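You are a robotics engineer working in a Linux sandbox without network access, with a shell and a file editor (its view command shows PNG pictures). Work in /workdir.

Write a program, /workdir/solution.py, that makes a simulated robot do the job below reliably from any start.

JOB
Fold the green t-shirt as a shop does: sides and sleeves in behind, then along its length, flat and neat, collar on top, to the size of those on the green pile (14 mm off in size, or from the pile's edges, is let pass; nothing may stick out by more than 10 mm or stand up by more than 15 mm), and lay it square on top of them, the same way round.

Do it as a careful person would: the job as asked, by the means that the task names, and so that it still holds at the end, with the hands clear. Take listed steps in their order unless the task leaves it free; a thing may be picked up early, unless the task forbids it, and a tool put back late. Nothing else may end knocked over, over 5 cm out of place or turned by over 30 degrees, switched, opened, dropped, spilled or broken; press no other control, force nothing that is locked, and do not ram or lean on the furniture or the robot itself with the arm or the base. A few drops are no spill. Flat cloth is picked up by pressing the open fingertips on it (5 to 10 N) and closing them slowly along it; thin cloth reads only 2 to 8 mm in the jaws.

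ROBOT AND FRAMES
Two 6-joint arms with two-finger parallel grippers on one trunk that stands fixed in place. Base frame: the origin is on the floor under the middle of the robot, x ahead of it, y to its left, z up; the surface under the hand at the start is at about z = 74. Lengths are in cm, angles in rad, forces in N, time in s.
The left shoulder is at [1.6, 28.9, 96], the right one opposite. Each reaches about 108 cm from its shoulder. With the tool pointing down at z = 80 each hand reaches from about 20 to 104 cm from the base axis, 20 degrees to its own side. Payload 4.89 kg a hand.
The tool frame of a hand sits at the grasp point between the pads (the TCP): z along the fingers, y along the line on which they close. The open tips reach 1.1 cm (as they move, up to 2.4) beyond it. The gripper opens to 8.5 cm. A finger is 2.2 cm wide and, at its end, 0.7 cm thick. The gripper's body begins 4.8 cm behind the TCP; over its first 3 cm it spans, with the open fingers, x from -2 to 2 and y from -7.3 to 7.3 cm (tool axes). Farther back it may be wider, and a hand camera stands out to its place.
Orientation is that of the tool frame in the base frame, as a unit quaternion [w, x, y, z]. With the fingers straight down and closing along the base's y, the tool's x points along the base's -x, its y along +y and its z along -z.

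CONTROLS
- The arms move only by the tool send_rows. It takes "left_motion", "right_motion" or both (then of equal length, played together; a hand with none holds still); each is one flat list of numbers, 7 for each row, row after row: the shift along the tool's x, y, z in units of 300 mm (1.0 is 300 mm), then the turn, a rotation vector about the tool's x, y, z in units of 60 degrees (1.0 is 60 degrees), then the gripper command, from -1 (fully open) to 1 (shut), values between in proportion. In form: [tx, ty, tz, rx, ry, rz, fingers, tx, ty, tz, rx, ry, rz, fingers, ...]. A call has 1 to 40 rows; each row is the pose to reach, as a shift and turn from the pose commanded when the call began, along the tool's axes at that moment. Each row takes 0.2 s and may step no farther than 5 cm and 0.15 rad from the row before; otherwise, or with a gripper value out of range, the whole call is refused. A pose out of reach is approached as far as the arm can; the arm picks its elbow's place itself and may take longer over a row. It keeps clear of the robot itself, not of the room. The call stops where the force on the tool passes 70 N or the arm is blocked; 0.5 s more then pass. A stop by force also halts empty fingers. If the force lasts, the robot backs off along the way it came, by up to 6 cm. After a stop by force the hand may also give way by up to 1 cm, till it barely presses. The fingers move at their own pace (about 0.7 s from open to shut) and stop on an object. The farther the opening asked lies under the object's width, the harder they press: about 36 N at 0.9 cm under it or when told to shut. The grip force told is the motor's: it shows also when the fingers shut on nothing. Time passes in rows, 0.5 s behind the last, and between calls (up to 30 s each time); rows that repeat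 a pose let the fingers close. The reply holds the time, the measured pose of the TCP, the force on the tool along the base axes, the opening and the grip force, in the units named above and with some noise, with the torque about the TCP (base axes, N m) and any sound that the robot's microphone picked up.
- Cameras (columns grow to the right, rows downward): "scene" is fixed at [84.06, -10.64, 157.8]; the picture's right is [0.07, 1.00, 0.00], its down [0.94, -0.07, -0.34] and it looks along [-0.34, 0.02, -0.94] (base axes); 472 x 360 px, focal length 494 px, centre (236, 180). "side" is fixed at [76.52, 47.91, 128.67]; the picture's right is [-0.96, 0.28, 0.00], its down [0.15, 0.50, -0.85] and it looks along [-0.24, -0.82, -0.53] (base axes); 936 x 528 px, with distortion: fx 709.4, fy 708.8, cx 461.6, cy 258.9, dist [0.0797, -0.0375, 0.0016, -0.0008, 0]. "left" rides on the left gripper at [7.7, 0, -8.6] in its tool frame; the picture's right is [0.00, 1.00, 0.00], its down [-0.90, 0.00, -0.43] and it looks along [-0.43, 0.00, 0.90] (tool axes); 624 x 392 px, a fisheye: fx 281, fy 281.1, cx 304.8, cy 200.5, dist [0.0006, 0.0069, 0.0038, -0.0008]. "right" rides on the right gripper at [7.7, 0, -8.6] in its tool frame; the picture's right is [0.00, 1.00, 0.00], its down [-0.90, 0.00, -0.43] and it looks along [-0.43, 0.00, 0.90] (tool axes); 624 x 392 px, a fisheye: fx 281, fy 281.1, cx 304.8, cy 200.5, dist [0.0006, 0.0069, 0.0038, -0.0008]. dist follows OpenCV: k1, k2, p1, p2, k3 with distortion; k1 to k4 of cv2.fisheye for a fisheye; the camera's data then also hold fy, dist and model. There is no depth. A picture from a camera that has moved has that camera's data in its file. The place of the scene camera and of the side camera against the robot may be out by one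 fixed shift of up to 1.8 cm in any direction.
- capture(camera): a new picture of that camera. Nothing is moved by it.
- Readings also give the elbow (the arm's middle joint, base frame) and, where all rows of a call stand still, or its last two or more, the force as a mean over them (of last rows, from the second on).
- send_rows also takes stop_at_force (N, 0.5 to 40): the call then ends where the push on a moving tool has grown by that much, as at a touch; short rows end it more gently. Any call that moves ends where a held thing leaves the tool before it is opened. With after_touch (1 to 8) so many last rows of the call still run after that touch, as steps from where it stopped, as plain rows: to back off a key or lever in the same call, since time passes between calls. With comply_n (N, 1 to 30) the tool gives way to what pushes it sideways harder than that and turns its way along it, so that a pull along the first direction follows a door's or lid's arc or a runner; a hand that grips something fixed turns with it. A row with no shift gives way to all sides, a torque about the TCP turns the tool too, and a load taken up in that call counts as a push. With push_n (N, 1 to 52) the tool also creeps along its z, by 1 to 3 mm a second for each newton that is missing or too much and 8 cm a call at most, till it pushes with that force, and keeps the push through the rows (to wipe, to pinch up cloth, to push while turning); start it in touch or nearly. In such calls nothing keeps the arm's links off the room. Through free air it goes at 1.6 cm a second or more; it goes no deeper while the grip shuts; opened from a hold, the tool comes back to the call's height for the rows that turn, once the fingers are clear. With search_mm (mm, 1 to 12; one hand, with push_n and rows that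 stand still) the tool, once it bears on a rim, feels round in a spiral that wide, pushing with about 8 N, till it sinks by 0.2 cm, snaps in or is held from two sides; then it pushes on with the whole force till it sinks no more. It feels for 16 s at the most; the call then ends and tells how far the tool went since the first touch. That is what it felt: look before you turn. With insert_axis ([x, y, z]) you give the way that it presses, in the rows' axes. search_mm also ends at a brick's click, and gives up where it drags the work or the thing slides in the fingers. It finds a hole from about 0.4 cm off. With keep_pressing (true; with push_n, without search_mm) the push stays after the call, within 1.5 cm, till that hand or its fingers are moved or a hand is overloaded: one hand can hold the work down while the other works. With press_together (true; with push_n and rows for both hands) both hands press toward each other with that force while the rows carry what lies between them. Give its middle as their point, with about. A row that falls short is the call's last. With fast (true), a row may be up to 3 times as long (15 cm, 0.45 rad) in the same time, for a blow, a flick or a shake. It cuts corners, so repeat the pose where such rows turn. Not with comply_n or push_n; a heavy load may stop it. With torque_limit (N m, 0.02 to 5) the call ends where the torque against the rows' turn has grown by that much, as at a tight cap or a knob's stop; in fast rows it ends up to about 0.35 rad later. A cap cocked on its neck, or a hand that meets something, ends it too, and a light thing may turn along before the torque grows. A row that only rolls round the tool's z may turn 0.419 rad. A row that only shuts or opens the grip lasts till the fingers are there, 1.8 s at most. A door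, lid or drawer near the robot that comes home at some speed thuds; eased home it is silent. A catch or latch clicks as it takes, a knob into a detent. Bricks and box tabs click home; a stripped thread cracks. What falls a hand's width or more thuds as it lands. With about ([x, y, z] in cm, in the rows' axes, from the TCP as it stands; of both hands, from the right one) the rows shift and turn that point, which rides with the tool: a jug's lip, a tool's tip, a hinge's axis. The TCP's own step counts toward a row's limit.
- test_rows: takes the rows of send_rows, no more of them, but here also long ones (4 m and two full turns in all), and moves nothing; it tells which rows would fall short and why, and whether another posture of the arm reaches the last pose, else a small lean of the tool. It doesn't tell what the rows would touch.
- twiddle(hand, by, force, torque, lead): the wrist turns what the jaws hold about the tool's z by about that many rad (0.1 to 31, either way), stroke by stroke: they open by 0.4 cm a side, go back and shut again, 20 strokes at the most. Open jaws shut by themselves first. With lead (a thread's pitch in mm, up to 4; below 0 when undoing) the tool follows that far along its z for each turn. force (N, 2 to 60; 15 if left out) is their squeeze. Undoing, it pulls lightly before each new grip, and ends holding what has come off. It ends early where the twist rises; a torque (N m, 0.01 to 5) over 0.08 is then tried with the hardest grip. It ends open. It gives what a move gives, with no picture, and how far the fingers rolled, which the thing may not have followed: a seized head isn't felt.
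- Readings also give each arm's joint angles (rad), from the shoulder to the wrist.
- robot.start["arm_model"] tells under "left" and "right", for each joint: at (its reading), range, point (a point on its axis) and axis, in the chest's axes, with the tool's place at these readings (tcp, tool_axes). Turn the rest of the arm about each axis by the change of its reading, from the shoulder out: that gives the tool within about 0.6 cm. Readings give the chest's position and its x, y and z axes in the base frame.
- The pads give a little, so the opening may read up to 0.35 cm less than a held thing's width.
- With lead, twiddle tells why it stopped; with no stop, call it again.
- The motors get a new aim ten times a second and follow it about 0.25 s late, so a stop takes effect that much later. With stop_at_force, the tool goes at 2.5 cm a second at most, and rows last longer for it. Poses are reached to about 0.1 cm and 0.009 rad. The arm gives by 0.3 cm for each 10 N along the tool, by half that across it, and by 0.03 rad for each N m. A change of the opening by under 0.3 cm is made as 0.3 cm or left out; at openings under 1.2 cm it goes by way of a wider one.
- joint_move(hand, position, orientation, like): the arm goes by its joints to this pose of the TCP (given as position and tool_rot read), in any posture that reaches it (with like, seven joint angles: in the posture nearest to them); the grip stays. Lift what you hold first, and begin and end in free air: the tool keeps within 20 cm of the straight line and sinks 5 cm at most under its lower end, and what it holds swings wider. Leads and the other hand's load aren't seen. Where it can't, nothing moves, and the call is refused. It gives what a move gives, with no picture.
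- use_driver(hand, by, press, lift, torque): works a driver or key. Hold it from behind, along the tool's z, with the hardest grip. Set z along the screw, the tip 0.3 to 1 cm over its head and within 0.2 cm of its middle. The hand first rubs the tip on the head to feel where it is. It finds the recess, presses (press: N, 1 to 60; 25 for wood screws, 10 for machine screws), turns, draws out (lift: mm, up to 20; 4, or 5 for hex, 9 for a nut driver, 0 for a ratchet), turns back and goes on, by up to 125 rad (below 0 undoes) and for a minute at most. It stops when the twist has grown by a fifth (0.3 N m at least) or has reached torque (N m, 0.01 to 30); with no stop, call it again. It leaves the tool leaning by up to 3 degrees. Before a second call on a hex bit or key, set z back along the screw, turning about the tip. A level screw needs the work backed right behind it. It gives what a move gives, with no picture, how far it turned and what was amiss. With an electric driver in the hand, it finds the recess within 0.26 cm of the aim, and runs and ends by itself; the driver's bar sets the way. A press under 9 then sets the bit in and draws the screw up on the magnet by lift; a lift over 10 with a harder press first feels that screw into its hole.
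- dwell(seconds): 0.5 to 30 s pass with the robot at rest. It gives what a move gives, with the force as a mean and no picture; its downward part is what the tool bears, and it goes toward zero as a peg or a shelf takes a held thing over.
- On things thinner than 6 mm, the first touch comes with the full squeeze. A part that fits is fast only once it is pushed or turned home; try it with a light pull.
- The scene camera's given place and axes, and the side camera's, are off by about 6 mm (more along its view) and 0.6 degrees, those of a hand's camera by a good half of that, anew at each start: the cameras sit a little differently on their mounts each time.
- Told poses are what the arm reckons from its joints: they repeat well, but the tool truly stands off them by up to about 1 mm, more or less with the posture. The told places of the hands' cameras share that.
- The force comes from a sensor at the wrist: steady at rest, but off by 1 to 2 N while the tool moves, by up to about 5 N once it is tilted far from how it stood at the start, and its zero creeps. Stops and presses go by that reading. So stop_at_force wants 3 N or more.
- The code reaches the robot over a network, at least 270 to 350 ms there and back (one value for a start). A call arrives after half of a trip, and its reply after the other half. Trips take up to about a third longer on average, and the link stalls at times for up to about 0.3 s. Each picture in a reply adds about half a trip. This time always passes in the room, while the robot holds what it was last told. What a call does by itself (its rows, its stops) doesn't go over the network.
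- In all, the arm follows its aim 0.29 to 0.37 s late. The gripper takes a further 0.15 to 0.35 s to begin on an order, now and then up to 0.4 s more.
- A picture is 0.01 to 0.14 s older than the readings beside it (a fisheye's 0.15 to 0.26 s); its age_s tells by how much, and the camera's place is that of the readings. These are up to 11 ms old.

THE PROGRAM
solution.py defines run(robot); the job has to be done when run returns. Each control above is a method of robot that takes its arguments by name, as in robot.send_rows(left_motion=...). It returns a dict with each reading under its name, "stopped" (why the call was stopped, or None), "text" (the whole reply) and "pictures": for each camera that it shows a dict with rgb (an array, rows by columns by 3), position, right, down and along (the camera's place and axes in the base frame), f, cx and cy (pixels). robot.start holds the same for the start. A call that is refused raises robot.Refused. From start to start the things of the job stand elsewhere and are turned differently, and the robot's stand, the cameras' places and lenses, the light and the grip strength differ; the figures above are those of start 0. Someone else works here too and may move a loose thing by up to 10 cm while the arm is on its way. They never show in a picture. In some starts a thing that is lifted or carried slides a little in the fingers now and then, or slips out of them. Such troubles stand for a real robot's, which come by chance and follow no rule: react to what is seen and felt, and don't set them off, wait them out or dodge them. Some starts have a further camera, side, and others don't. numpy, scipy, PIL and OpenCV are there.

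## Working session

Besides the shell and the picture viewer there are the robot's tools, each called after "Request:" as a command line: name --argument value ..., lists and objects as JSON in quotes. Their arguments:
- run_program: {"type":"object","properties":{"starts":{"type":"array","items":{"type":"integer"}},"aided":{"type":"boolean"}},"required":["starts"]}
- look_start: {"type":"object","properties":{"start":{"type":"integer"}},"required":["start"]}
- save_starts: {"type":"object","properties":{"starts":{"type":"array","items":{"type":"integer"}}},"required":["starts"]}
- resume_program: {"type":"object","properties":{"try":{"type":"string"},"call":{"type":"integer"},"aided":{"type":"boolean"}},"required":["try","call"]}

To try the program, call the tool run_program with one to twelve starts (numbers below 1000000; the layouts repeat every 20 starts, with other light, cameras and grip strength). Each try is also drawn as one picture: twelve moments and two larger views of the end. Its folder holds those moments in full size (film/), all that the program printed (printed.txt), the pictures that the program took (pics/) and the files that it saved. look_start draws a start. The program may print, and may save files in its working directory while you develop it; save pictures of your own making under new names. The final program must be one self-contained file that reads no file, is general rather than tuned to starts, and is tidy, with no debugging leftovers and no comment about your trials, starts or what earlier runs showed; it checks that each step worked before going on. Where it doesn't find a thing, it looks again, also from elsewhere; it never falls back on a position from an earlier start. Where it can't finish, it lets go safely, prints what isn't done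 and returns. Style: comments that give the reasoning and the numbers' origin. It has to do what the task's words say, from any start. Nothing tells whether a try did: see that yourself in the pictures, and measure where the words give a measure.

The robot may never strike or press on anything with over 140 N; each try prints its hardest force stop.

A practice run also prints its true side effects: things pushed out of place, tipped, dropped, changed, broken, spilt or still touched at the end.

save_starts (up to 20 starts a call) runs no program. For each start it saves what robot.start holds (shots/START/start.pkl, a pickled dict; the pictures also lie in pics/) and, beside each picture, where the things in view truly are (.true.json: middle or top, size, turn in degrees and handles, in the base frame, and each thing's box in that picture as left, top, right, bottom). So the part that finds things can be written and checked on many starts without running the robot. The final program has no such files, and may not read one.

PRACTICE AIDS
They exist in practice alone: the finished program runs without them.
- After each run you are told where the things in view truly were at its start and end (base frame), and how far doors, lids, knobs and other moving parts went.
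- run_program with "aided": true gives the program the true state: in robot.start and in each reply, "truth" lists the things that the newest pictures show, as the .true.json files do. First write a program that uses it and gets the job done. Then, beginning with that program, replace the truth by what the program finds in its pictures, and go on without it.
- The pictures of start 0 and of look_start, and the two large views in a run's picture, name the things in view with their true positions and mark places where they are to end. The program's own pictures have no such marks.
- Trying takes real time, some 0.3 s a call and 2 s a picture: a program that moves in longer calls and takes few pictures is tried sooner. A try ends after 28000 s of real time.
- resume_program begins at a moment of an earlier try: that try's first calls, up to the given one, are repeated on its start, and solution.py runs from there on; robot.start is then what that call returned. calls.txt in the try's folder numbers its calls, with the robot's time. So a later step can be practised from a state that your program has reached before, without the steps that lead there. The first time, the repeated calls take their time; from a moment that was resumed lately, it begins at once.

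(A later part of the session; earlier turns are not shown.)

```bash
cd /workdir; sed -n 1,420p main.py
```

```text
"""Fold the green t-shirt as a shop does and lay it square on the pile.

The shirt lies face up, and the sides have to go behind. So the steps are:
  1. turn the shirt over by its shoulders,
  2. fold in each side with its sleeve,
  3. fold the collar end over the hem, which brings the front up again,
  4. slide the packet to the pile's left, in line with it, and draw it up onto the pile,
  5. measure the result and square it up.
All places come from the hands' cameras. Lengths are in cm; angles are in rad unless named otherwise.
"""
import cv2
import numpy as np
from scipy import ndimage
from scipy.optimize import least_squares
from scipy.spatial import cKDTree
from scipy.spatial.distance import cdist
from scipy.spatial.transform import Rotation

HANDS = ("left", "right")
SIDE = {"left": 1, "right": -1}
UP = np.array([0.0, 0.0, 1.0])
DOWN = np.diag([-1.0, 1.0, -1.0])      # the tool's axes with the fingers down, closing along y
CAMERA = np.array([7.7, 0.0, -8.6])    # the hand camera's place in the tool frame
TABLE = 74.05                          # height of the table top
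TIP = 2.38                             # the shut fingertips lie this far beyond the TCP
OPEN = 8.5
HELD = 0.12                            # cloth reads 0.2 or more in the shut jaws, nothing reads 0


def mirrored(half):
    return np.array(half + [(s, -t) for s, t in half[::-1]], float)


# Outlines as (s, t): s runs toward the collar, t across to the left.
# The open shirt, from the hem: hem corner, armpit, the cuff's two ends, shoulder seam, collar, back of the neck.
SHIRT = mirrored([(0, 13.5), (20.6, 13.5), (19.2, 17.3), (26.3, 21.6), (31.9, 11.7), (34.4, 5.9), (35.7, 4.65),
                  (34.7, 2.6), (34.35, 0.5)])
# A folded shirt of the pile, from its middle.
FOLDED = mirrored([(-9.1, 3), (-8.8, 6.8), (-7.6, 7.9), (0, 8.2), (5.6, 7.7), (7.2, 6.0), (8.6, 4.5), (7.7, 2.3), (7.5, 0.5)])
WIDTH, LENGTH, PILE_TOP = 16.3, 17.8, 3.95


class Trouble(Exception):
    """A move went wrong; the step may look again and have another go."""


class GiveUp(Exception):
    """The job cannot be finished."""


def log(*words):
    print(*[np.round(w, 2).tolist() if isinstance(w, (float, np.ndarray)) else w for w in words], flush=True)


# ---------------------------------------------------------------- geometry

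def unit(angle):
    return np.array([np.cos(angle), np.sin(angle), 0.0])


def wrap(angle):
    return (angle + np.pi) % (2 * np.pi) - np.pi


def tip_over(toward, degrees):
    """The turn that leans an upright thing toward a level direction."""
    return Rotation.from_rotvec(np.cross(UP, toward) * np.radians(degrees)).as_matrix()


def tool(yaw, toward=UP, degrees=0.0):
    """Fingers down and closing square to the direction yaw, then the wrist leaned toward a level direction."""
    return tip_over(toward, degrees) @ Rotation.from_rotvec(yaw * UP).as_matrix() @ DOWN


class Frame:
    """Axes on the table: s along the direction yaw, t to its left, z up from the table top."""

    def __init__(self, x, y, yaw):
        self.origin, self.yaw = np.array([x, y, TABLE]), wrap(yaw)
        self.along, self.across = unit(yaw), unit(yaw + np.pi / 2)
        self.axes = np.array([self.along[:2], self.across[:2]])

    def __call__(self, s, t, z=0.0):
        return self.origin + s * self.along + t * self.across + z * UP

    def local(self, points):
        return (np.asarray(points)[..., :2] - self.origin[:2]) @ self.axes.T

    def world(self, st):
        return self.origin[:2] + np.asarray(st) @ self.axes

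    def moved(self, s, t, turn=0.0):
        return Frame(*self.world([s, t]), self.yaw + turn)

    def __repr__(self):
        return f"({self.origin[0]:.2f}, {self.origin[1]:.2f}, {np.degrees(self.yaw):.1f} deg)"


def dense(polygon, gap=0.1):
    sides = zip(polygon, np.roll(polygon, -1, 0))
    return np.vstack([np.linspace(p, q, int(np.linalg.norm(q - p) / gap) + 1, endpoint=False) for p, q in sides])


# ---------------------------------------------------------------- the arms

class ArmModel:
    """One arm's joints, and its links as chains of balls: the robot itself doesn't keep the two hands apart."""

    def __init__(self, model, chest):
        self.moving = [i for i, (low, high) in enumerate(model["range"]) if high > low]
        self.home, self.range, points, axes = (np.array(model[key], float)[self.moving] for key in ("at", "range", "point", "axis"))
        self.points, self.axes = points + chest, axes / np.linalg.norm(axes, axis=1)[:, None]
        self.rot = Rotation.from_matrix(np.array(model["tool_axes"]).T).as_matrix()
        self.tip = np.array(model["tcp"]) + chest + TIP * self.rot[:, 2]

    def forward(self, angles):
        """The fingertips' place, the tool's axes, and each joint's point and axis."""
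        rot, shift, points, axes = np.eye(3), np.zeros(3), [], []
        turns = Rotation.from_rotvec(self.axes * (angles - self.home)[:, None]).as_matrix()
        for point, axis, turn in zip(self.points, self.axes, turns):
            points.append(rot @ point + shift)
            axes.append(rot @ axis)
            shift, rot = rot @ (point - turn @ point) + shift, rot @ turn
        return rot @ self.tip + shift, rot @ self.rot, np.array(points), np.array(axes)

    def solve(self, tip, rot, angles):
        """The joint angles for a pose, by damped least squares, and the error left (a rad counts as 20 cm)."""
        for _ in range(40):
            now, now_rot, points, axes = self.forward(angles)
            error = np.r_[tip - now, 20 * Rotation.from_matrix(rot @ now_rot.T).as_rotvec()]
            if np.linalg.norm(error) < 0.05:
                break
            jacobian = np.vstack([np.cross(axes, now - points).T, 20 * axes.T])
            step = jacobian.T @ np.linalg.solve(jacobian @ jacobian.T + 0.5 * np.eye(6), error)
            angles = np.clip(angles + step * min(1, 0.25 / np.abs(step).max()), *self.range.T)
        return angles, np.linalg.norm(error)

    def balls(self, angles, jaw):
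        """Rows of x, y, z and radius. The sizes are those of the links, housings, gripper and camera, rounded up."""
        tip, rot, (_, shoulder, elbow, wrist1, wrist2, _), _ = self.forward(angles)

        def hand(x, y, back):
            return tip + rot @ [x, y, -back]

        def housing(p, q):
            return p + 1.8 * (p - q) / np.linalg.norm(p - q), q, 4.3

        links = [(shoulder, elbow + wrist2 - wrist1, 6.0), (elbow, wrist1, 4.3), housing(wrist1, wrist2),
                 housing(wrist2, hand(0, 0, 26.6)), (hand(0, 0, 28.4), hand(0, 0, 11), 4.3),
                 (hand(0, -4.8, 10), hand(0, 4.8, 10), 2.2), (hand(-3.5, 0, 15), hand(8, 0, 12.5), 2.2)]
        links += [(hand(0, side * (jaw / 2 + 0.4), 1.2), hand(0, side * (jaw / 2 + 2), 7), 1.2) for side in (-1, 1)]
        chains = [(np.linspace(p, q, int(np.linalg.norm(q - p) / (0.6 * r)) + 2), r) for p, q, r in links]
        return np.vstack([np.c_[chain, np.full(len(chain), r)] for chain, r in chains])


class Arms:
    """Moves given as poses (fingertips' place, tool axes, jaw opening) in the base frame.

    A way point is a dict of a pose for each hand that moves; under "rows" it may ask for a least number of rows.
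    """

    def __init__(self, robot):
        self.robot, self.reply = robot, robot.start
        chest = np.array(robot.start["chest position"])
        self.models = {h: ArmModel(robot.start["arm_model"][h], chest) for h in HANDS}
        self.pose = {h: (*self.measured(h), self.opening(h)) for h in HANDS}

    def measured(self, hand):
        w, x, y, z = self.reply[hand + "_tool_rot"]
        rot = Rotation.from_quat([x, y, z, w]).as_matrix()
        return np.array(self.reply[hand + "_position"]) + TIP * rot[:, 2], rot

    def opening(self, hand):
        return self.reply[hand + "_width"]

    def paths(self, ways, step):
        """Each hand's pose for every row: at most step cm and 0.14 rad apart, within the limits of send_rows."""
        now = {h: self.pose[h] for h in HANDS if h in ways[0]}
        paths = {h: [] for h in now}
        for way in ways:
            spin = {h: Rotation.from_matrix(now[h][1].T @ way[h][1]).as_rotvec() for h in now}
            rows = max(max(np.linalg.norm(way[h][0] - now[h][0]) / step, np.linalg.norm(spin[h]) / 0.14) for h in now)
            rows = max(int(np.ceil(rows - 1e-6)), way.get("rows", 1))
            for h, (tip, rot, jaw) in now.items():
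                paths[h] += [(tip + f * (way[h][0] - tip), rot @ Rotation.from_rotvec(f * spin[h]).as_matrix(),
                              jaw + f * (way[h][2] - jaw)) for f in np.arange(1, rows + 1) / rows]
                now[h] = paths[h][-1]
        return paths

    def rehearse(self, paths):
        """The least gap between the two arms along these paths, and the most by which a pose is out of reach."""
        angles = {h: np.array(self.reply[h + "_joint angles"])[self.models[h].moving] for h in HANDS}
        balls = {h: self.models[h].balls(angles[h], self.pose[h][2]) for h in HANDS}
        gap, miss = np.inf, 0.0
        for poses in zip(*paths.values()):
            for h, (tip, rot, jaw) in zip(paths, poses):
                angles[h], error = self.models[h].solve(tip, rot, angles[h])
                balls[h], miss = self.models[h].balls(angles[h], jaw), max(miss, error)
            a, b = balls.values()
            gap = min(gap, (cdist(a[:, :3], b[:, :3]) - a[:, 3:] - b[:, 3]).min())
        return gap, miss

    def rows(self, hand, path):
        tip0, rot0, _ = self.pose[hand]
        rows = [np.r_[rot0.T @ (tip - tip0 - TIP * (rot - rot0)[:, 2]) / 30,
                      Rotation.from_matrix(rot0.T @ rot).as_rotvec() / (np.pi / 3),
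                      np.clip(1 - 2 * jaw / OPEN, -1, 1)] for tip, rot, jaw in path]
        return np.ravel(rows).tolist()

    def move(self, *ways, step=4.5, **options):
        paths = self.paths(ways, step)
        gap, miss = self.rehearse(paths)
        if gap < 0.3 or miss > 0.5:
            raise Trouble("the arms would meet" if gap < 0.3 else "a pose is out of reach")
        for first in range(0, len(next(iter(paths.values()))), 40):
            part = {h: path[first:first + 40] for h, path in paths.items()}
            self.reply = self.robot.send_rows(**{h + "_motion": self.rows(h, part[h]) for h in part}, **options)
            pushing = "push_n" in options
            short = not pushing and any(np.linalg.norm(self.measured(h)[0] - part[h][-1][0]) > 1.5 for h in part)
            failed = self.reply["stopped"] or (short and "an arm fell short of its pose")
            for h in part:
                self.pose[h] = part[h][-1]
                if failed or pushing:
                    # A pushing arm stands above the pose it is told, by 0.03 cm for each newton and a little more.
                    tip, rot = self.measured(h)
                    self.pose[h] = (tip - 0.05 * options.get("push_n", 0) * UP, rot, part[h][-1][2])
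            if failed and "left the tool" in failed and min(self.opening(h) for h in part) > 1.5:
                return self.move(ways[-1], step=step)    # open fingers that lift off cloth are stopped as if they lost it
            if failed:
                raise Trouble(failed)

    def travel(self, goals):
        """Through free air to these poses: together, or one hand after the other where that leaves more room."""
        now = {h: self.pose[h] for h in goals}
        plans = [[goals]] + [[{**now, h: goals[h]}, goals] for h in goals if len(goals) > 1]
        best, room = plans[0], -np.inf
        for plan in plans:
            gap = self.rehearse(self.paths(plan, 4.5))[0]
            if gap > room + 0.5:
                best, room = plan, gap
            if room > 4:
                break
        self.move(*best)

    def picture(self, hand):
        return {**self.robot.capture(camera=hand)["pictures"][hand], "jaw": self.opening(hand)}


def resting(hand):
    return np.array([48.0, 28.0 * SIDE[hand], TABLE + 28]), DOWN, OPEN


def look_from(arms, eye, rot):
    """A picture by the right hand's camera from this place, with the left arm out of the way."""
    arms.travel({"left": resting("left"), "right": (eye - rot @ CAMERA + TIP * rot[:, 2], rot, OPEN)})
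    arms.move({"right": arms.pose["right"], "rows": 2})    # a picture is up to 0.26 s old
    return arms.picture("right")


def look_wide(arms, place, height=45):
    """With the tool upright the camera sees from 14 degrees behind it to the fingertips, 38 degrees ahead."""
    return look_from(arms, np.array([place[0] - 0.25 * height, place[1], TABLE + height]), DOWN)


def look_down(arms, place, z):
    """Straight down on something z high. The wrist is to the camera's left, which keeps the arm off the wall."""
    return look_from(arms, np.array([place[0], place[1], TABLE + z + 33]), tool(np.pi / 2, unit(np.pi / 2), 25.5))


# ---------------------------------------------------------------- seeing

def project(pic, points):
    """Where points appear in a hand's fisheye picture, and whether they are in view and clear of the fingers."""
    x, y, z = ((points - np.asarray(pic["position"])) @ np.asarray(pic[key]) for key in ("right", "down", "along"))
    r = np.hypot(x, y) + 1e-9
    angle = np.arctan2(r, z)
    bent = angle * np.polyval(list(pic["dist"])[::-1] + [1], angle ** 2)
    u, v = pic["cx"] + pic["f"] * bent * x / r, pic["cy"] + pic["fy"] * bent * y / r
    rows, cols = pic["rgb"].shape[:2]
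    seen = (angle < 1.02) & (u > 1) & (u < cols - 2) & (v > 1) & (v < rows - 2)    # the lens's circle ends at 1.05 rad
    # Follow each ray to the fingers' front, middle and back; they widen from the tips toward the palm.
    tool_x, tool_z = -0.90 * y - 0.43 * z, -0.43 * y + 0.90 * z
    for face in (1.6, 0.0, -1.6):
        k = (face - CAMERA[0]) / np.minimum(tool_x, -1e-6)
        back = (1.1 if pic["jaw"] > 8 else TIP) + 0.5 - (CAMERA[2] + k * tool_z)
        out = np.abs(k * x) - pic["jaw"] / 2
        seen &= ~((back > 0) & ((out > -0.6) | (back > 4.5)) & (out < 1.8 + 0.7 * back))
    return u.astype(np.float32), v.astype(np.float32), seen


class TopView:
    """Pictures laid onto the level plane z above the table, each cell from the nearest camera, and sorted by colour."""

    def __init__(self, pics, middle, half, z, cell=0.1):
        self.middle, self.half, self.z, self.cell = middle, half, z, cell
        self.xy = np.stack(np.meshgrid(*(middle[i] + np.arange(-half[i], half[i], cell) for i in (0, 1)), indexing="ij"), -1)
        points = np.dstack([self.xy, np.full(self.xy.shape[:2], TABLE + z)])
        self.rgb, self.slant = np.zeros(points.shape, np.float32), np.full(points.shape[:2], np.inf)
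        for pic in pics:
            u, v, seen = project(pic, points)
            slant = np.linalg.norm(self.xy - pic["position"][:2], axis=-1) / (pic["position"][2] - TABLE - z)
            use = seen & (slant < self.slant)
            smooth = cv2.GaussianBlur(pic["rgb"].astype(np.float32), (0, 0), 0.7)
            self.rgb[use], self.slant[use] = cv2.remap(smooth, u, v, cv2.INTER_LINEAR)[use], slant[use]
        self.seen = np.isfinite(self.slant)
        # Colours are taken against the wood's, as the brightest part of the view, so light and colour cast drop out.
        # Then log(G/R) is 0.4 for the cloth; log(G/B) is about 0 for it, less for the robot and more for yellow things.
        logs = np.log(self.rgb + 4)
        wood = np.median(logs[self.seen & (logs[..., 0] >= np.percentile(logs[..., 0][self.seen], 65))], axis=0)
        red, green, blue = np.moveaxis(logs - wood, -1, 0)
        cloth = self.seen & (green - red > 0.18) & (green - blue > -0.25) & (green > -2.1)
        self.green = ndimage.binary_fill_holes(ndimage.binary_opening(cloth, iterations=self.cells(0.2)))
        self.print = self.green & ~cloth & (red > -0.4)
        self.table = self.seen & ~self.green & (np.abs(green - red) < 0.1) & (np.abs(red - blue) < 0.2) & (green > -1.0)

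    def cells(self, length):
        return max(1, round(length / self.cell))

    def area(self, mask):
        return mask.sum() * self.cell ** 2

    def within(self, frame, polygon, margin=0.0):
        """The cells in a polygon or up to margin outside it."""
        mask = np.zeros(self.seen.shape, np.uint8)
        cv2.fillPoly(mask, [np.round((frame.world(polygon) - self.xy[0, 0]) / self.cell).astype(np.int32)[:, ::-1].copy()], 1)
        return ndimage.distance_transform_edt(mask == 0) * self.cell <= margin

    def patch(self, place, barred=False):
        """The green patch that has most of itself within 10 cm of a place."""
        labels, _ = ndimage.label(self.green & ~np.asarray(barred))
        near = labels[(np.linalg.norm(self.xy - place[:2], axis=-1) < 10) & (labels > 0)]
        if len(near) * self.cell ** 2 < 20:
            raise Trouble("no cloth is seen where it was expected")
        return labels == np.bincount(near).argmax()

    def rim(self, mask):
        """Points along a patch's border where that is against the table, and not against the robot or the unseen."""
        border = (mask & ndimage.binary_dilation(~self.green)) | (~self.green & ndimage.binary_dilation(mask))
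        return self.xy[border & ndimage.binary_dilation(self.table, iterations=self.cells(0.8))
                       & ndimage.binary_erosion(self.seen, iterations=self.cells(0.4))]

    def match(self, mask, polygon):
        """The frame in which a polygon covers most of a mask and has least of it in a band of 2 cm around it."""
        grid, reach = 0.5, int((np.linalg.norm(polygon - polygon.mean(0), axis=1).max() + 3) / 0.5)
        small = cv2.resize(mask.astype(np.float32), None, fx=self.cell / grid, fy=self.cell / grid, interpolation=cv2.INTER_AREA)
        small, best = np.pad(small, reach), (-np.inf, None)
        for yaw in np.radians(np.arange(0, 360, 6)):
            corners = Frame(0, 0, yaw).world(polygon - polygon.mean(0)) / grid + reach
            shape = cv2.fillPoly(np.zeros((2 * reach + 1,) * 2, np.float32), [np.round(corners).astype(np.int32)[:, ::-1].copy()], 1)
            score = cv2.matchTemplate(small, 2 * shape - cv2.dilate(shape, np.ones((9, 9))), cv2.TM_CCORR)
            if score.max() > best[0]:
                place = self.xy[0, 0] + grid * np.array(np.unravel_index(score.argmax(), score.shape))
                best = score.max(), Frame(*place, yaw).moved(*-polygon.mean(0))
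        return best[1]


def fit(rim, polygon, guess):
    """The frame that lays a polygon best on border points, and how far each point then lies from it."""
    tree, rim = cKDTree(dense(polygon)), rim[::max(1, len(rim) // 600)]
    if len(rim) < 50:
        raise Trouble("too little of the cloth's edge is in view")

    def gaps(p):
        return tree.query(Frame(*p).local(rim))[0]

    best = least_squares(gaps, [*guess.origin[:2], guess.yaw], loss="cauchy", f_scale=0.4, x_scale=[1, 1, 0.05], max_nfev=60)
    return Frame(*best.x), gaps(best.x)


class Cloth:
    """A green patch of a top view, measured in a frame."""

    def __init__(self, view, mask, frame):
        self.view, self.mask, self.frame = view, mask, frame
        self.st = frame.local(view.xy[mask])

    def reaches(self, axis, sign, low, high):
        """How far it reaches along s (axis 0) or t (axis 1), for each half centimetre from low to high of the other."""
        stripe = np.floor((self.st[:, 1 - axis] - low) / 0.5)
        ends = [(sign * self.st[stripe == i, axis]).max() for i in range(round((high - low) / 0.5)) if (stripe == i).any()]
        if not ends:
            raise Trouble("part of the shirt is not where it should be")
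        return np.array(ends) + self.view.cell / 2

    def edge(self, axis, sign, low, high):
        return sign * np.median(self.reaches(axis, sign, low, high))

    def has_moved(self, pics):
        """Whether new pictures show cloth for table, or table for cloth, in bands wider than its height explains."""
        old = self.view
        new = TopView(pics, old.middle, old.half, old.z, old.cell)
        changed = (self.mask & ~old.print & new.table) | (old.table & new.green)
        changed &= (new.slant < 1.1) & ndimage.binary_dilation(self.mask, iterations=old.cells(3))
        wide = ndimage.binary_opening(changed, iterations=old.cells(0.8))
        if old.area(wide):
            log("  moved?", old.area(changed), old.area(wide), "of", old.area(self.mask & (new.slant < 1.1)))
        return old.area(wide) > 12


class Packet(Cloth):
    """A folded shirt: its frame stands in its middle, square to its two sides and its fold."""

    def __init__(self, view, mask, frame):
        for _ in range(3):
            Cloth.__init__(self, view, mask, frame)
            left, right, fold = self.reaches(1, 1, -6, 5), self.reaches(1, -1, -6, 5), self.reaches(0, -1, -6, 6)
            slopes = [np.polyfit(0.5 * np.arange(len(ends)), ends, 1)[0] for ends in (left, -right, fold)]
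            collar = np.mean([self.reaches(0, 1, low, low + 5).max() for low in (-7.5, 2.5)])
            self.width, self.length = np.median(left) + np.median(right), collar + np.median(fold)
            frame = frame.moved((collar - np.median(fold)) / 2, (np.median(left) - np.median(right)) / 2, np.arctan(np.mean(slopes)))
        Cloth.__init__(self, view, mask, frame)


def see_packet(arms, guess, z):
    """Measures a folded shirt from straight above; z is the height at which it is widest."""
    for _ in range(3):
        view = TopView([look_down(arms, guess.origin, z)], guess.origin, (24, 24), z)
        mask = view.patch(guess.origin)
        middle = view.xy[mask].mean(0)
        centred = np.linalg.norm(middle - guess.origin[:2]) < 2
```

```bash
cd /workdir; sed -n 420,733p main.py
```

```text
        centred = np.linalg.norm(middle - guess.origin[:2]) < 2
        guess = fit(view.rim(mask), FOLDED, Frame(*middle, guess.yaw))[0]
        if centred:
            break
    packet = Packet(view, mask, guess)
    log("  packet", packet.frame, "size", packet.width, packet.length)
    return packet


def survey(arms):
    """Finds the open shirt and the pile. Gives their frames and the places of all else that isn't bare table."""
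    pics = []
    for places in ([(45, -12), (75, -12)], [(45, 10), (75, 10), (60, -25)]):
        pics += [look_wide(arms, place) for place in places]
        view = TopView(pics, (60, -5), (42, 58), 0.3, 0.25)
        shirt, gaps = fit(view.rim(view.green), SHIRT, view.match(view.green, SHIRT))
        own = view.within(shirt, SHIRT, 1.5)
        raised = TopView(pics, (60, -5), (42, 58), PILE_TOP - 1, 0.25)
        rest = raised.green & ~raised.within(shirt, SHIRT, 3)
        pile = raised.match(rest, FOLDED)
        covered = [v.green[inside & v.seen].sum() / inside.sum() for v, inside in
                   ((view, view.within(shirt, SHIRT)), (raised, raised.within(pile, FOLDED)))]
        if min(covered) > 0.85:
            # The print lies on the half toward the fold, which tells the pile's collar end from the others.
            marks = raised.xy[raised.print & raised.within(pile, FOLDED)]
            if len(marks):
                pile = min((pile.moved(0, 0, k * np.pi / 2) for k in range(4)), key=lambda f: f.local(marks)[:, 0].mean())
            others = ndimage.binary_opening(view.seen & ~view.table & ~own & ~view.green, iterations=view.cells(1))
            return shirt, pile, view.xy[others]
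    raise GiveUp("the open shirt and the pile were not both found")


def see_shirt(arms, guess, outline, pile, z=0.3):
    """Measures the shirt where it has about this outline. Its frame stands at the middle of the hem."""
    for _ in range(3):
        middle = guess(18, 0)
        view = TopView([look_wide(arms, middle)], middle, (32, 34), z, 0.125)
        # The pile is green too. From over the shirt its top seems to lie farther off than its foot, never nearer.
        mask = view.patch(middle, barred=view.within(pile, FOLDED, 1.0))
        rough = view.match(mask, outline)
        if abs(wrap(rough.yaw - guess.yaw)) > 0.8:
            rough = guess.moved(*(guess.local(view.xy[mask]).mean(0) - [18, 0]))
        guess, gaps = fit(view.rim(mask), outline, rough)
        if np.linalg.norm(guess(18, 0) - middle) < 3.5:
            break
    shirt = Cloth(view, mask, guess)
    shirt.misfit = np.percentile(gaps, 90)
    log("  shirt", guess, np.percentile(gaps, [50, 90, 99]))
    return shirt


# ---------------------------------------------------------------- handling cloth

def pinch(arms, cloth, grips, width=3.8, force=7, top=0.5):
    """Takes the cloth's edge. grips gives for each hand the place to hold, the way out over the edge and the tool's axes.

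    The inner finger stands still on the place. The outer one starts beyond the edge and slides in along the table,
    so every layer is pushed up between the pads. top is the height from which the hand feels its way down.
    """
    def above(z):
        return {h: (place + out * width / 2 + z * UP, rot, width) for h, (place, out, rot) in grips.items()}

    arms.travel(above(top + 9))
    arms.move({**above(top + 9), "rows": 2})
    if cloth.has_moved([arms.picture(h) for h in grips]):
        raise Trouble("the shirt has been moved")
    arms.move(above(top + 0.2), step=3)
    arms.move({**above(top + 0.2), "rows": 7}, push_n=force)
    shut = {h: (arms.pose[h][0] - out * (width / 2 - 0.15), arms.pose[h][1], 0.0) for h, (_, out, _) in grips.items()}
    arms.move({**shut, "rows": 8}, {**shut, "rows": 2}, push_n=force)
    check_held(arms, grips)


def check_held(arms, hands):
    if min(arms.opening(h) for h in hands) < 0.2:
        log("  held", *[arms.opening(h) for h in hands])
    if min(arms.opening(h) for h in hands) < HELD:
        raise Trouble("the cloth is not in the jaws")


def let_go(arms, ways_out):
    """Opens a little and draws each hand off its way, so that the pinched edge unrolls after it; then straightens up."""
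    def off(out, up, keep_lean):
        poses = {}
        for h, way in ways_out.items():
            tip, rot, _ = held[h]
            lean = Rotation.align_vectors([-UP], [rot[:, 2]])[0].as_rotvec()
            poses[h] = (tip + out * way + up * UP, Rotation.from_rotvec((1 - keep_lean) * lean).as_matrix() @ rot, 2.2)
        return poses

    held = dict(arms.pose)
    arms.move({**off(0, 0.4, 1), "rows": 2}, {**off(0, 0.4, 1), "rows": 2}, off(2.6, 3, 0.85), off(2.6, 10, 0.3), step=2.5)


def swing(arms, travels, inward, lean, end_height, fullness, tilts):
    """Carries held edges over a fold: each by its travel, along half an ellipse that is fullness as high as a circle.

    The wrists lean ahead toward the end, so the edge is laid down rather than curled back; tilts leans them aside too.
    """
    held, ways = dict(arms.pose), []
    for f in np.arange(1, 9) / 8:
        late, way = max(0.0, (f - 0.3) / 0.7), {}
        for h, travel in travels.items():
            tip, rot, _ = held[h]
            height = end_height * f + (fullness * travel / 2 + 0.5) * np.sin(f * np.pi)
            tip = np.r_[tip[:2], TABLE + height] + inward * travel * (1 - np.cos(f * np.pi)) / 2
            way[h] = (tip, tip_over(tilts.get(h, UP), 8 * late) @ tip_over(inward, lean * late) @ rot, 0.0)
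        ways.append(way)
    arms.move(*ways, step=2)
    check_held(arms, travels)
    let_go(arms, {h: inward for h in travels})


def slide(arms, route, z, force):
    """Presses the open fingertips on a packet that lies at the height z, and slides it through these frames."""
    def pose(frame, height):
        # At this opening the tips stand 0.9 cm short of the shut ones.
        return {"right": (frame(0, 0, height - 0.9), tool(frame.yaw), 7.5)}

    arms.travel(pose(route[0], z + 8))
    arms.move(pose(route[0], z + 1.3), step=2)
    arms.move({**pose(route[0], z + 1.3), "rows": 6}, push_n=force)
    height = arms.pose["right"][0][2] - TABLE + 0.9
    arms.move(*[pose(frame, height) for frame in route[1:]], {**pose(route[-1], height), "rows": 2}, step=1.2, push_n=force)
    arms.move(pose(route[-1], z + 10), step=2.5)


def brush(arms, hand, frame, start, end, jaw):
    """Strokes lightly along a frame's s from one (s, height) to another, which tips over what stands curled back."""
    def at(s, height):
        return {hand: (frame(s, 0, height - (0.9 if jaw else 0)), tool(0 if abs(frame.along[0]) < 0.7 else frame.yaw), jaw)}

    arms.travel(at(start[0], start[1] + 6))
    arms.move(at(*start), at(*end), step=2)
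    arms.move(at(end[0], end[1] + 7))


def pat(arms, frame, z, lean):
    """Creases the folds of a packet that lies at the height z with the open fingertips, which halves its loops.

    The stack gives to about 0.6 cm; aiming 0.4 cm lower makes some 10 N.
    """
    rot = tool(frame.yaw + np.pi / 2, frame.across, lean)
    corner = rot @ [-1.1 if lean else 0, 0, 1.1 - TIP]    # the part of the wide-open tips that touches first

    def at(s, t, height, rows=1):
        return {"right": (frame(s, t, z + height) - corner, rot, OPEN), "rows": rows}

    spots = [(-2.7, 6.2), (-0.3, 6.2), (2.2, 6.2), (2.2, -6.2), (-0.3, -6.2), (-2.7, -6.2), (-2.9, -2), (-2.9, 2)]
    arms.travel({"right": at(*spots[0], 7)["right"]})
    for s, t in spots:
        arms.move(at(s, t, 4.4), at(s, t, 4.4), at(s, t, 0.2, 2), at(s, t, 0.2, 2))
        arms.move(at(s, t, 4.4))
    arms.move(at(0, 0, 9))


# ---------------------------------------------------------------- the steps

SLOPE = np.radians(29.5)        # of the shoulder line
HOLD_S, HOLD_T = 27.2, 14.7     # 2.6 cm in from the shoulder line, midway along the sleeve
HALF = 7.9                      # where the side folds lie
STAGE = 23.0                    # the packet waits this far to the left of the pile's middle


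def choose_place(pile, others):
    """Where to lay the shirt face down: hem away from the robot, as near the middle as the other things allow."""
    things = cKDTree(np.vstack([others, pile.world(dense(FOLDED * 1.08, 0.5))]))
    places = [Frame(72.5, y, np.pi) for y in np.arange(-6, 8.1, 0.5)]

    def worth(place):
        return min(things.query(place.world(dense(SHIRT, 0.5)))[0].min(), 4) - 0.15 * abs(place.origin[1])

    place = max(places, key=worth)
    return place


def turn_over(arms, shirt, place):
    """Lifts the shirt by its shoulders, lets the hem touch down and lays it toward the robot, face down."""
    def holding(frame, s, z, rolled, leaned, spread):
        """The tools turn with the cloth: leaned over the shoulder line, and rolled about the line between the hands."""
        poses = {}
        for h in HANDS:
            out = frame.yaw + SIDE[h] * SLOPE
            rot = tip_over(-frame.along, rolled) @ tool(out - SIDE[h] * np.pi / 2, unit(out), leaned)
            poses[h] = (frame(s, SIDE[h] * (HOLD_T + spread), z), rot, 0.0)
        return poses

    start, end = shirt.frame, place.moved(0, 0, np.pi)
    pinch(arms, shirt, {h: (tip, unit(start.yaw + SIDE[h] * SLOPE), rot)
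                        for h, (tip, rot, _) in holding(start, HOLD_S, 0, 0, 0, 0).items()})
    hang = holding(end, 3.5, HOLD_S + 2, 135, 95, 0.7)
    arms.move(holding(start, HOLD_S - 1, 3, 30, 25, 0), holding(start, HOLD_S - 3, 9, 60, 50, 0.3),
              holding(start, HOLD_S - 6, 22, 95, 75, 0.5), holding(end, 0, HOLD_S + 2.5, 135, 95, 0.7), hang,
              {**hang, "rows": 3}, step=2.5)
    check_held(arms, HANDS)
    arms.move(holding(end, -0.5, HOLD_S - 1, 135, 95, 0.7), holding(end, -11, HOLD_S - 7.5, 135, 95, 0.7),
              holding(end, -19.7, 12, 145, 108, 0.7), holding(end, -25.4, 5, 165, 132, 0.5),
              holding(end, -27.4, 1.5, 172, 141, 0.4), step=2)
    check_held(arms, HANDS)
    let_go(arms, {h: unit(place.yaw - SIDE[h] * SLOPE) for h in HANDS})


def smooth(arms, shirt, by):
    """Pulls out the ridge that the swag between the hands leaves: one hand holds the hem, the other strokes the yoke."""
    def at(shift, z):
        return {h: (shirt.frame(s, 0, z - 0.9), tool(shirt.frame.yaw + np.pi), 7.5) for h, s in (("left", 4), ("right", 27.5 + shift))}

    arms.travel(at(0, 6))
    arms.move(at(0, 0.6))
    arms.move({**at(0, 0.6), "rows": 6}, push_n=4)
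    z = np.mean([arms.pose[h][0][2] for h in HANDS]) - TABLE + 0.9
    arms.move(at(by, z), {**at(by, z), "rows": 2}, step=0.8, push_n=4)
    arms.move(at(by, 8))


def narrowed(left, right):
    """The shirt's outline with its sides folded in to these distances from the middle."""
    outline = dense(SHIRT, 0.5)
    return np.c_[outline[:, 0], np.clip(outline[:, 1], -right, left)]


def fold_side(arms, shirt, side):
    """Folds in one side of the face-down shirt: one hand takes the corner of the hem, the other the sleeve's tip."""
    frame, out = shirt.frame, side * shirt.frame.across
    near = "left" if out[1] > 0 else "right"    # the arms cross least where the side's own one takes the sleeve
    far = HANDS[near == "left"]
    hem = shirt.edge(0, -1, *sorted((side * 8, side * 12)))
    hem_t = side * shirt.edge(1, side, hem + 1, hem + 4) - VAR['gather'] * 0.82
    tip = shirt.st[np.argmax(shirt.st @ [0.25, side * 0.97])]
    sleeve_t = side * tip[1] - VAR["gather"]
    rot = tool(frame.yaw + np.pi)
    pinch(arms, shirt, {far: (frame(hem + 2, side * hem_t), out, rot), near: (frame(tip[0] - 0.6, side * sleeve_t), out, rot)}, VAR["gather"] + 0.5)
    swing(arms, {far: 2 * (hem_t - HALF + 0.1), near: 2 * (sleeve_t - HALF)}, -out, 42, 1.3, 0.8, {near: frame.along})
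    if VAR["brush"]:
        arms.move({far: resting(far)})
        height = 1.2 if side > 0 else 1.6
        brush(arms, near, frame.moved(tip[0] - 1.5, 0, -side * np.pi / 2), (-3.5, height), (7, height), 0)
    arms.travel({h: resting(h) for h in HANDS})


def fold_length(arms, strip):
    """Carries the collar over to the hem. One wide pinch below the neck also clamps both sleeves, which cross there."""
    frame = strip.frame
    hem, collar = strip.edge(0, -1, -6, 6), np.mean([strip.reaches(0, 1, low, low + 4).max() for low in (-6.5, 2.5)])
    middle = (strip.edge(1, 1, collar - 12, collar - 3) + strip.edge(1, -1, collar - 12, collar - 3)) / 2
    log("  strip", hem, collar, middle, strip.reaches(1, 1, 1, 33)[::9], strip.reaches(1, -1, 1, 33)[::9])
    # The wrist leans outward so that the outer finger reaches the table while the inner one stands on six layers.
    rot = tool(frame.yaw - np.pi / 2, frame.along, 8)
    pinch(arms, strip, {"right": (frame(collar - 7.4, middle), frame.along, rot)}, width=7.2, force=8, top=0.3)
    swing(arms, {"right": collar - hem - 12.3}, -frame.along, 45, 3, 0.95, {})
    packet = frame.moved(hem + LENGTH / 2 - 2.4, middle, np.pi)
    brush(arms, "right", packet, (-4, 2.6), (11, 1.6), 7.5)
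    return packet


def line_up(arms, packet, pile):
    """Slides the packet over the table to the pile's left, never nearer to the pile than it ends."""
    s, t = pile.local(packet.frame.origin)
    route = [packet.frame, pile.moved(0, STAGE)]
    if t < STAGE - 2 and abs(s) > 5:
        route.insert(1, pile.moved(np.clip(s, -18, 18), STAGE))
    slide(arms, route, 0, 3)


def draw_onto_pile(arms, packet, pile):
    """Takes the middle of the packet's right edge and draws it up onto the pile. Hung free, it would spring open."""
    def at(t, z, lean, jaw=0.0):
        return {"right": (pile(along, t, z), tool(pile.yaw, pile.across, lean), jaw)}

    along, hold = 0.3, 3.1 - packet.width / 2
    pinch(arms, packet, {"right": (packet.frame(along, hold), -packet.frame.across, tool(packet.frame.yaw, -packet.frame.across, 10))}, 4.4, 6, 0.7)
    log("  held", arms.opening("right"))
    t = pile.local(arms.pose["right"][0])[1]
    arms.move(at(t - 1.5, 4, 0), at(t - 4.5, 8, 0), at(9, 11, 0), at(5, 13, 5), at(1.2, 14.7, 12), at(-1.2, 13.6, 18),
              at(hold + 1.5, 10.5, 26), step=1.5)
    check_held(arms, ["right"])
    end = hold - 0.7
    arms.move(at(end + 0.4, PILE_TOP + 3, 28), at(end, PILE_TOP + 1.2, 28), step=1)
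    arms.move({**at(end - 1, PILE_TOP + 2, 28, 4), "rows": 4}, {**at(end - 1, PILE_TOP + 2, 28, 4), "rows": 2},
              at(end - 1.3, PILE_TOP + 6, 28, 4), at(end + 4, PILE_TOP + 14, 28, 4), step=2.5)


def run(robot):
    arms = Arms(robot)
    shirt, pile, others = survey(arms)
    place = choose_place(pile, others)
    turn_over(arms, see_shirt(arms, shirt, SHIRT, pile), place)
    shirt = see_shirt(arms, place, SHIRT, pile)
    for _ in range(2):
        short = 35.4 - shirt.reaches(0, 1, -6.5, 6.5).max() + shirt.edge(0, -1, -6, 6)
        log("  short", short)
        if short < 0.5:
            break
        smooth(arms, shirt, short + 0.6)
        shirt = see_shirt(arms, shirt.frame, SHIRT, pile)
    fold_side(arms, shirt, 1)
    shirt = see_shirt(arms, shirt.frame, narrowed(HALF, 99), pile)
    fold_side(arms, shirt, -1)
    packet = fold_length(arms, see_shirt(arms, shirt.frame, narrowed(HALF, HALF), pile, 0.6))
    pat(arms, see_packet(arms, packet, 2.0).frame, 0, 0)
    packet = see_packet(arms, packet, 1.3)
    pile = see_packet(arms, pile, PILE_TOP - 0.8).frame
    for _ in range(3):
        line_up(arms, packet, pile)
        packet = see_packet(arms, pile.moved(0, STAGE), 1.3)
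        off, skew = pile.local(packet.frame.origin) - [0, STAGE], np.degrees(wrap(packet.frame.yaw - pile.yaw))
        log("  staged", off, skew)
        if abs(off[0]) < 0.5 and abs(off[1]) < 2 and abs(skew) < 1.5:
            break
    draw_onto_pile(arms, packet, pile)
    pat(arms, pile, PILE_TOP, 25)
    packet = see_packet(arms, pile, PILE_TOP + 1.3)
    log("  laid", pile.local(packet.frame.origin), np.degrees(wrap(packet.frame.yaw - pile.yaw)))
    arms.travel({h: resting(h) for h in HANDS})
```

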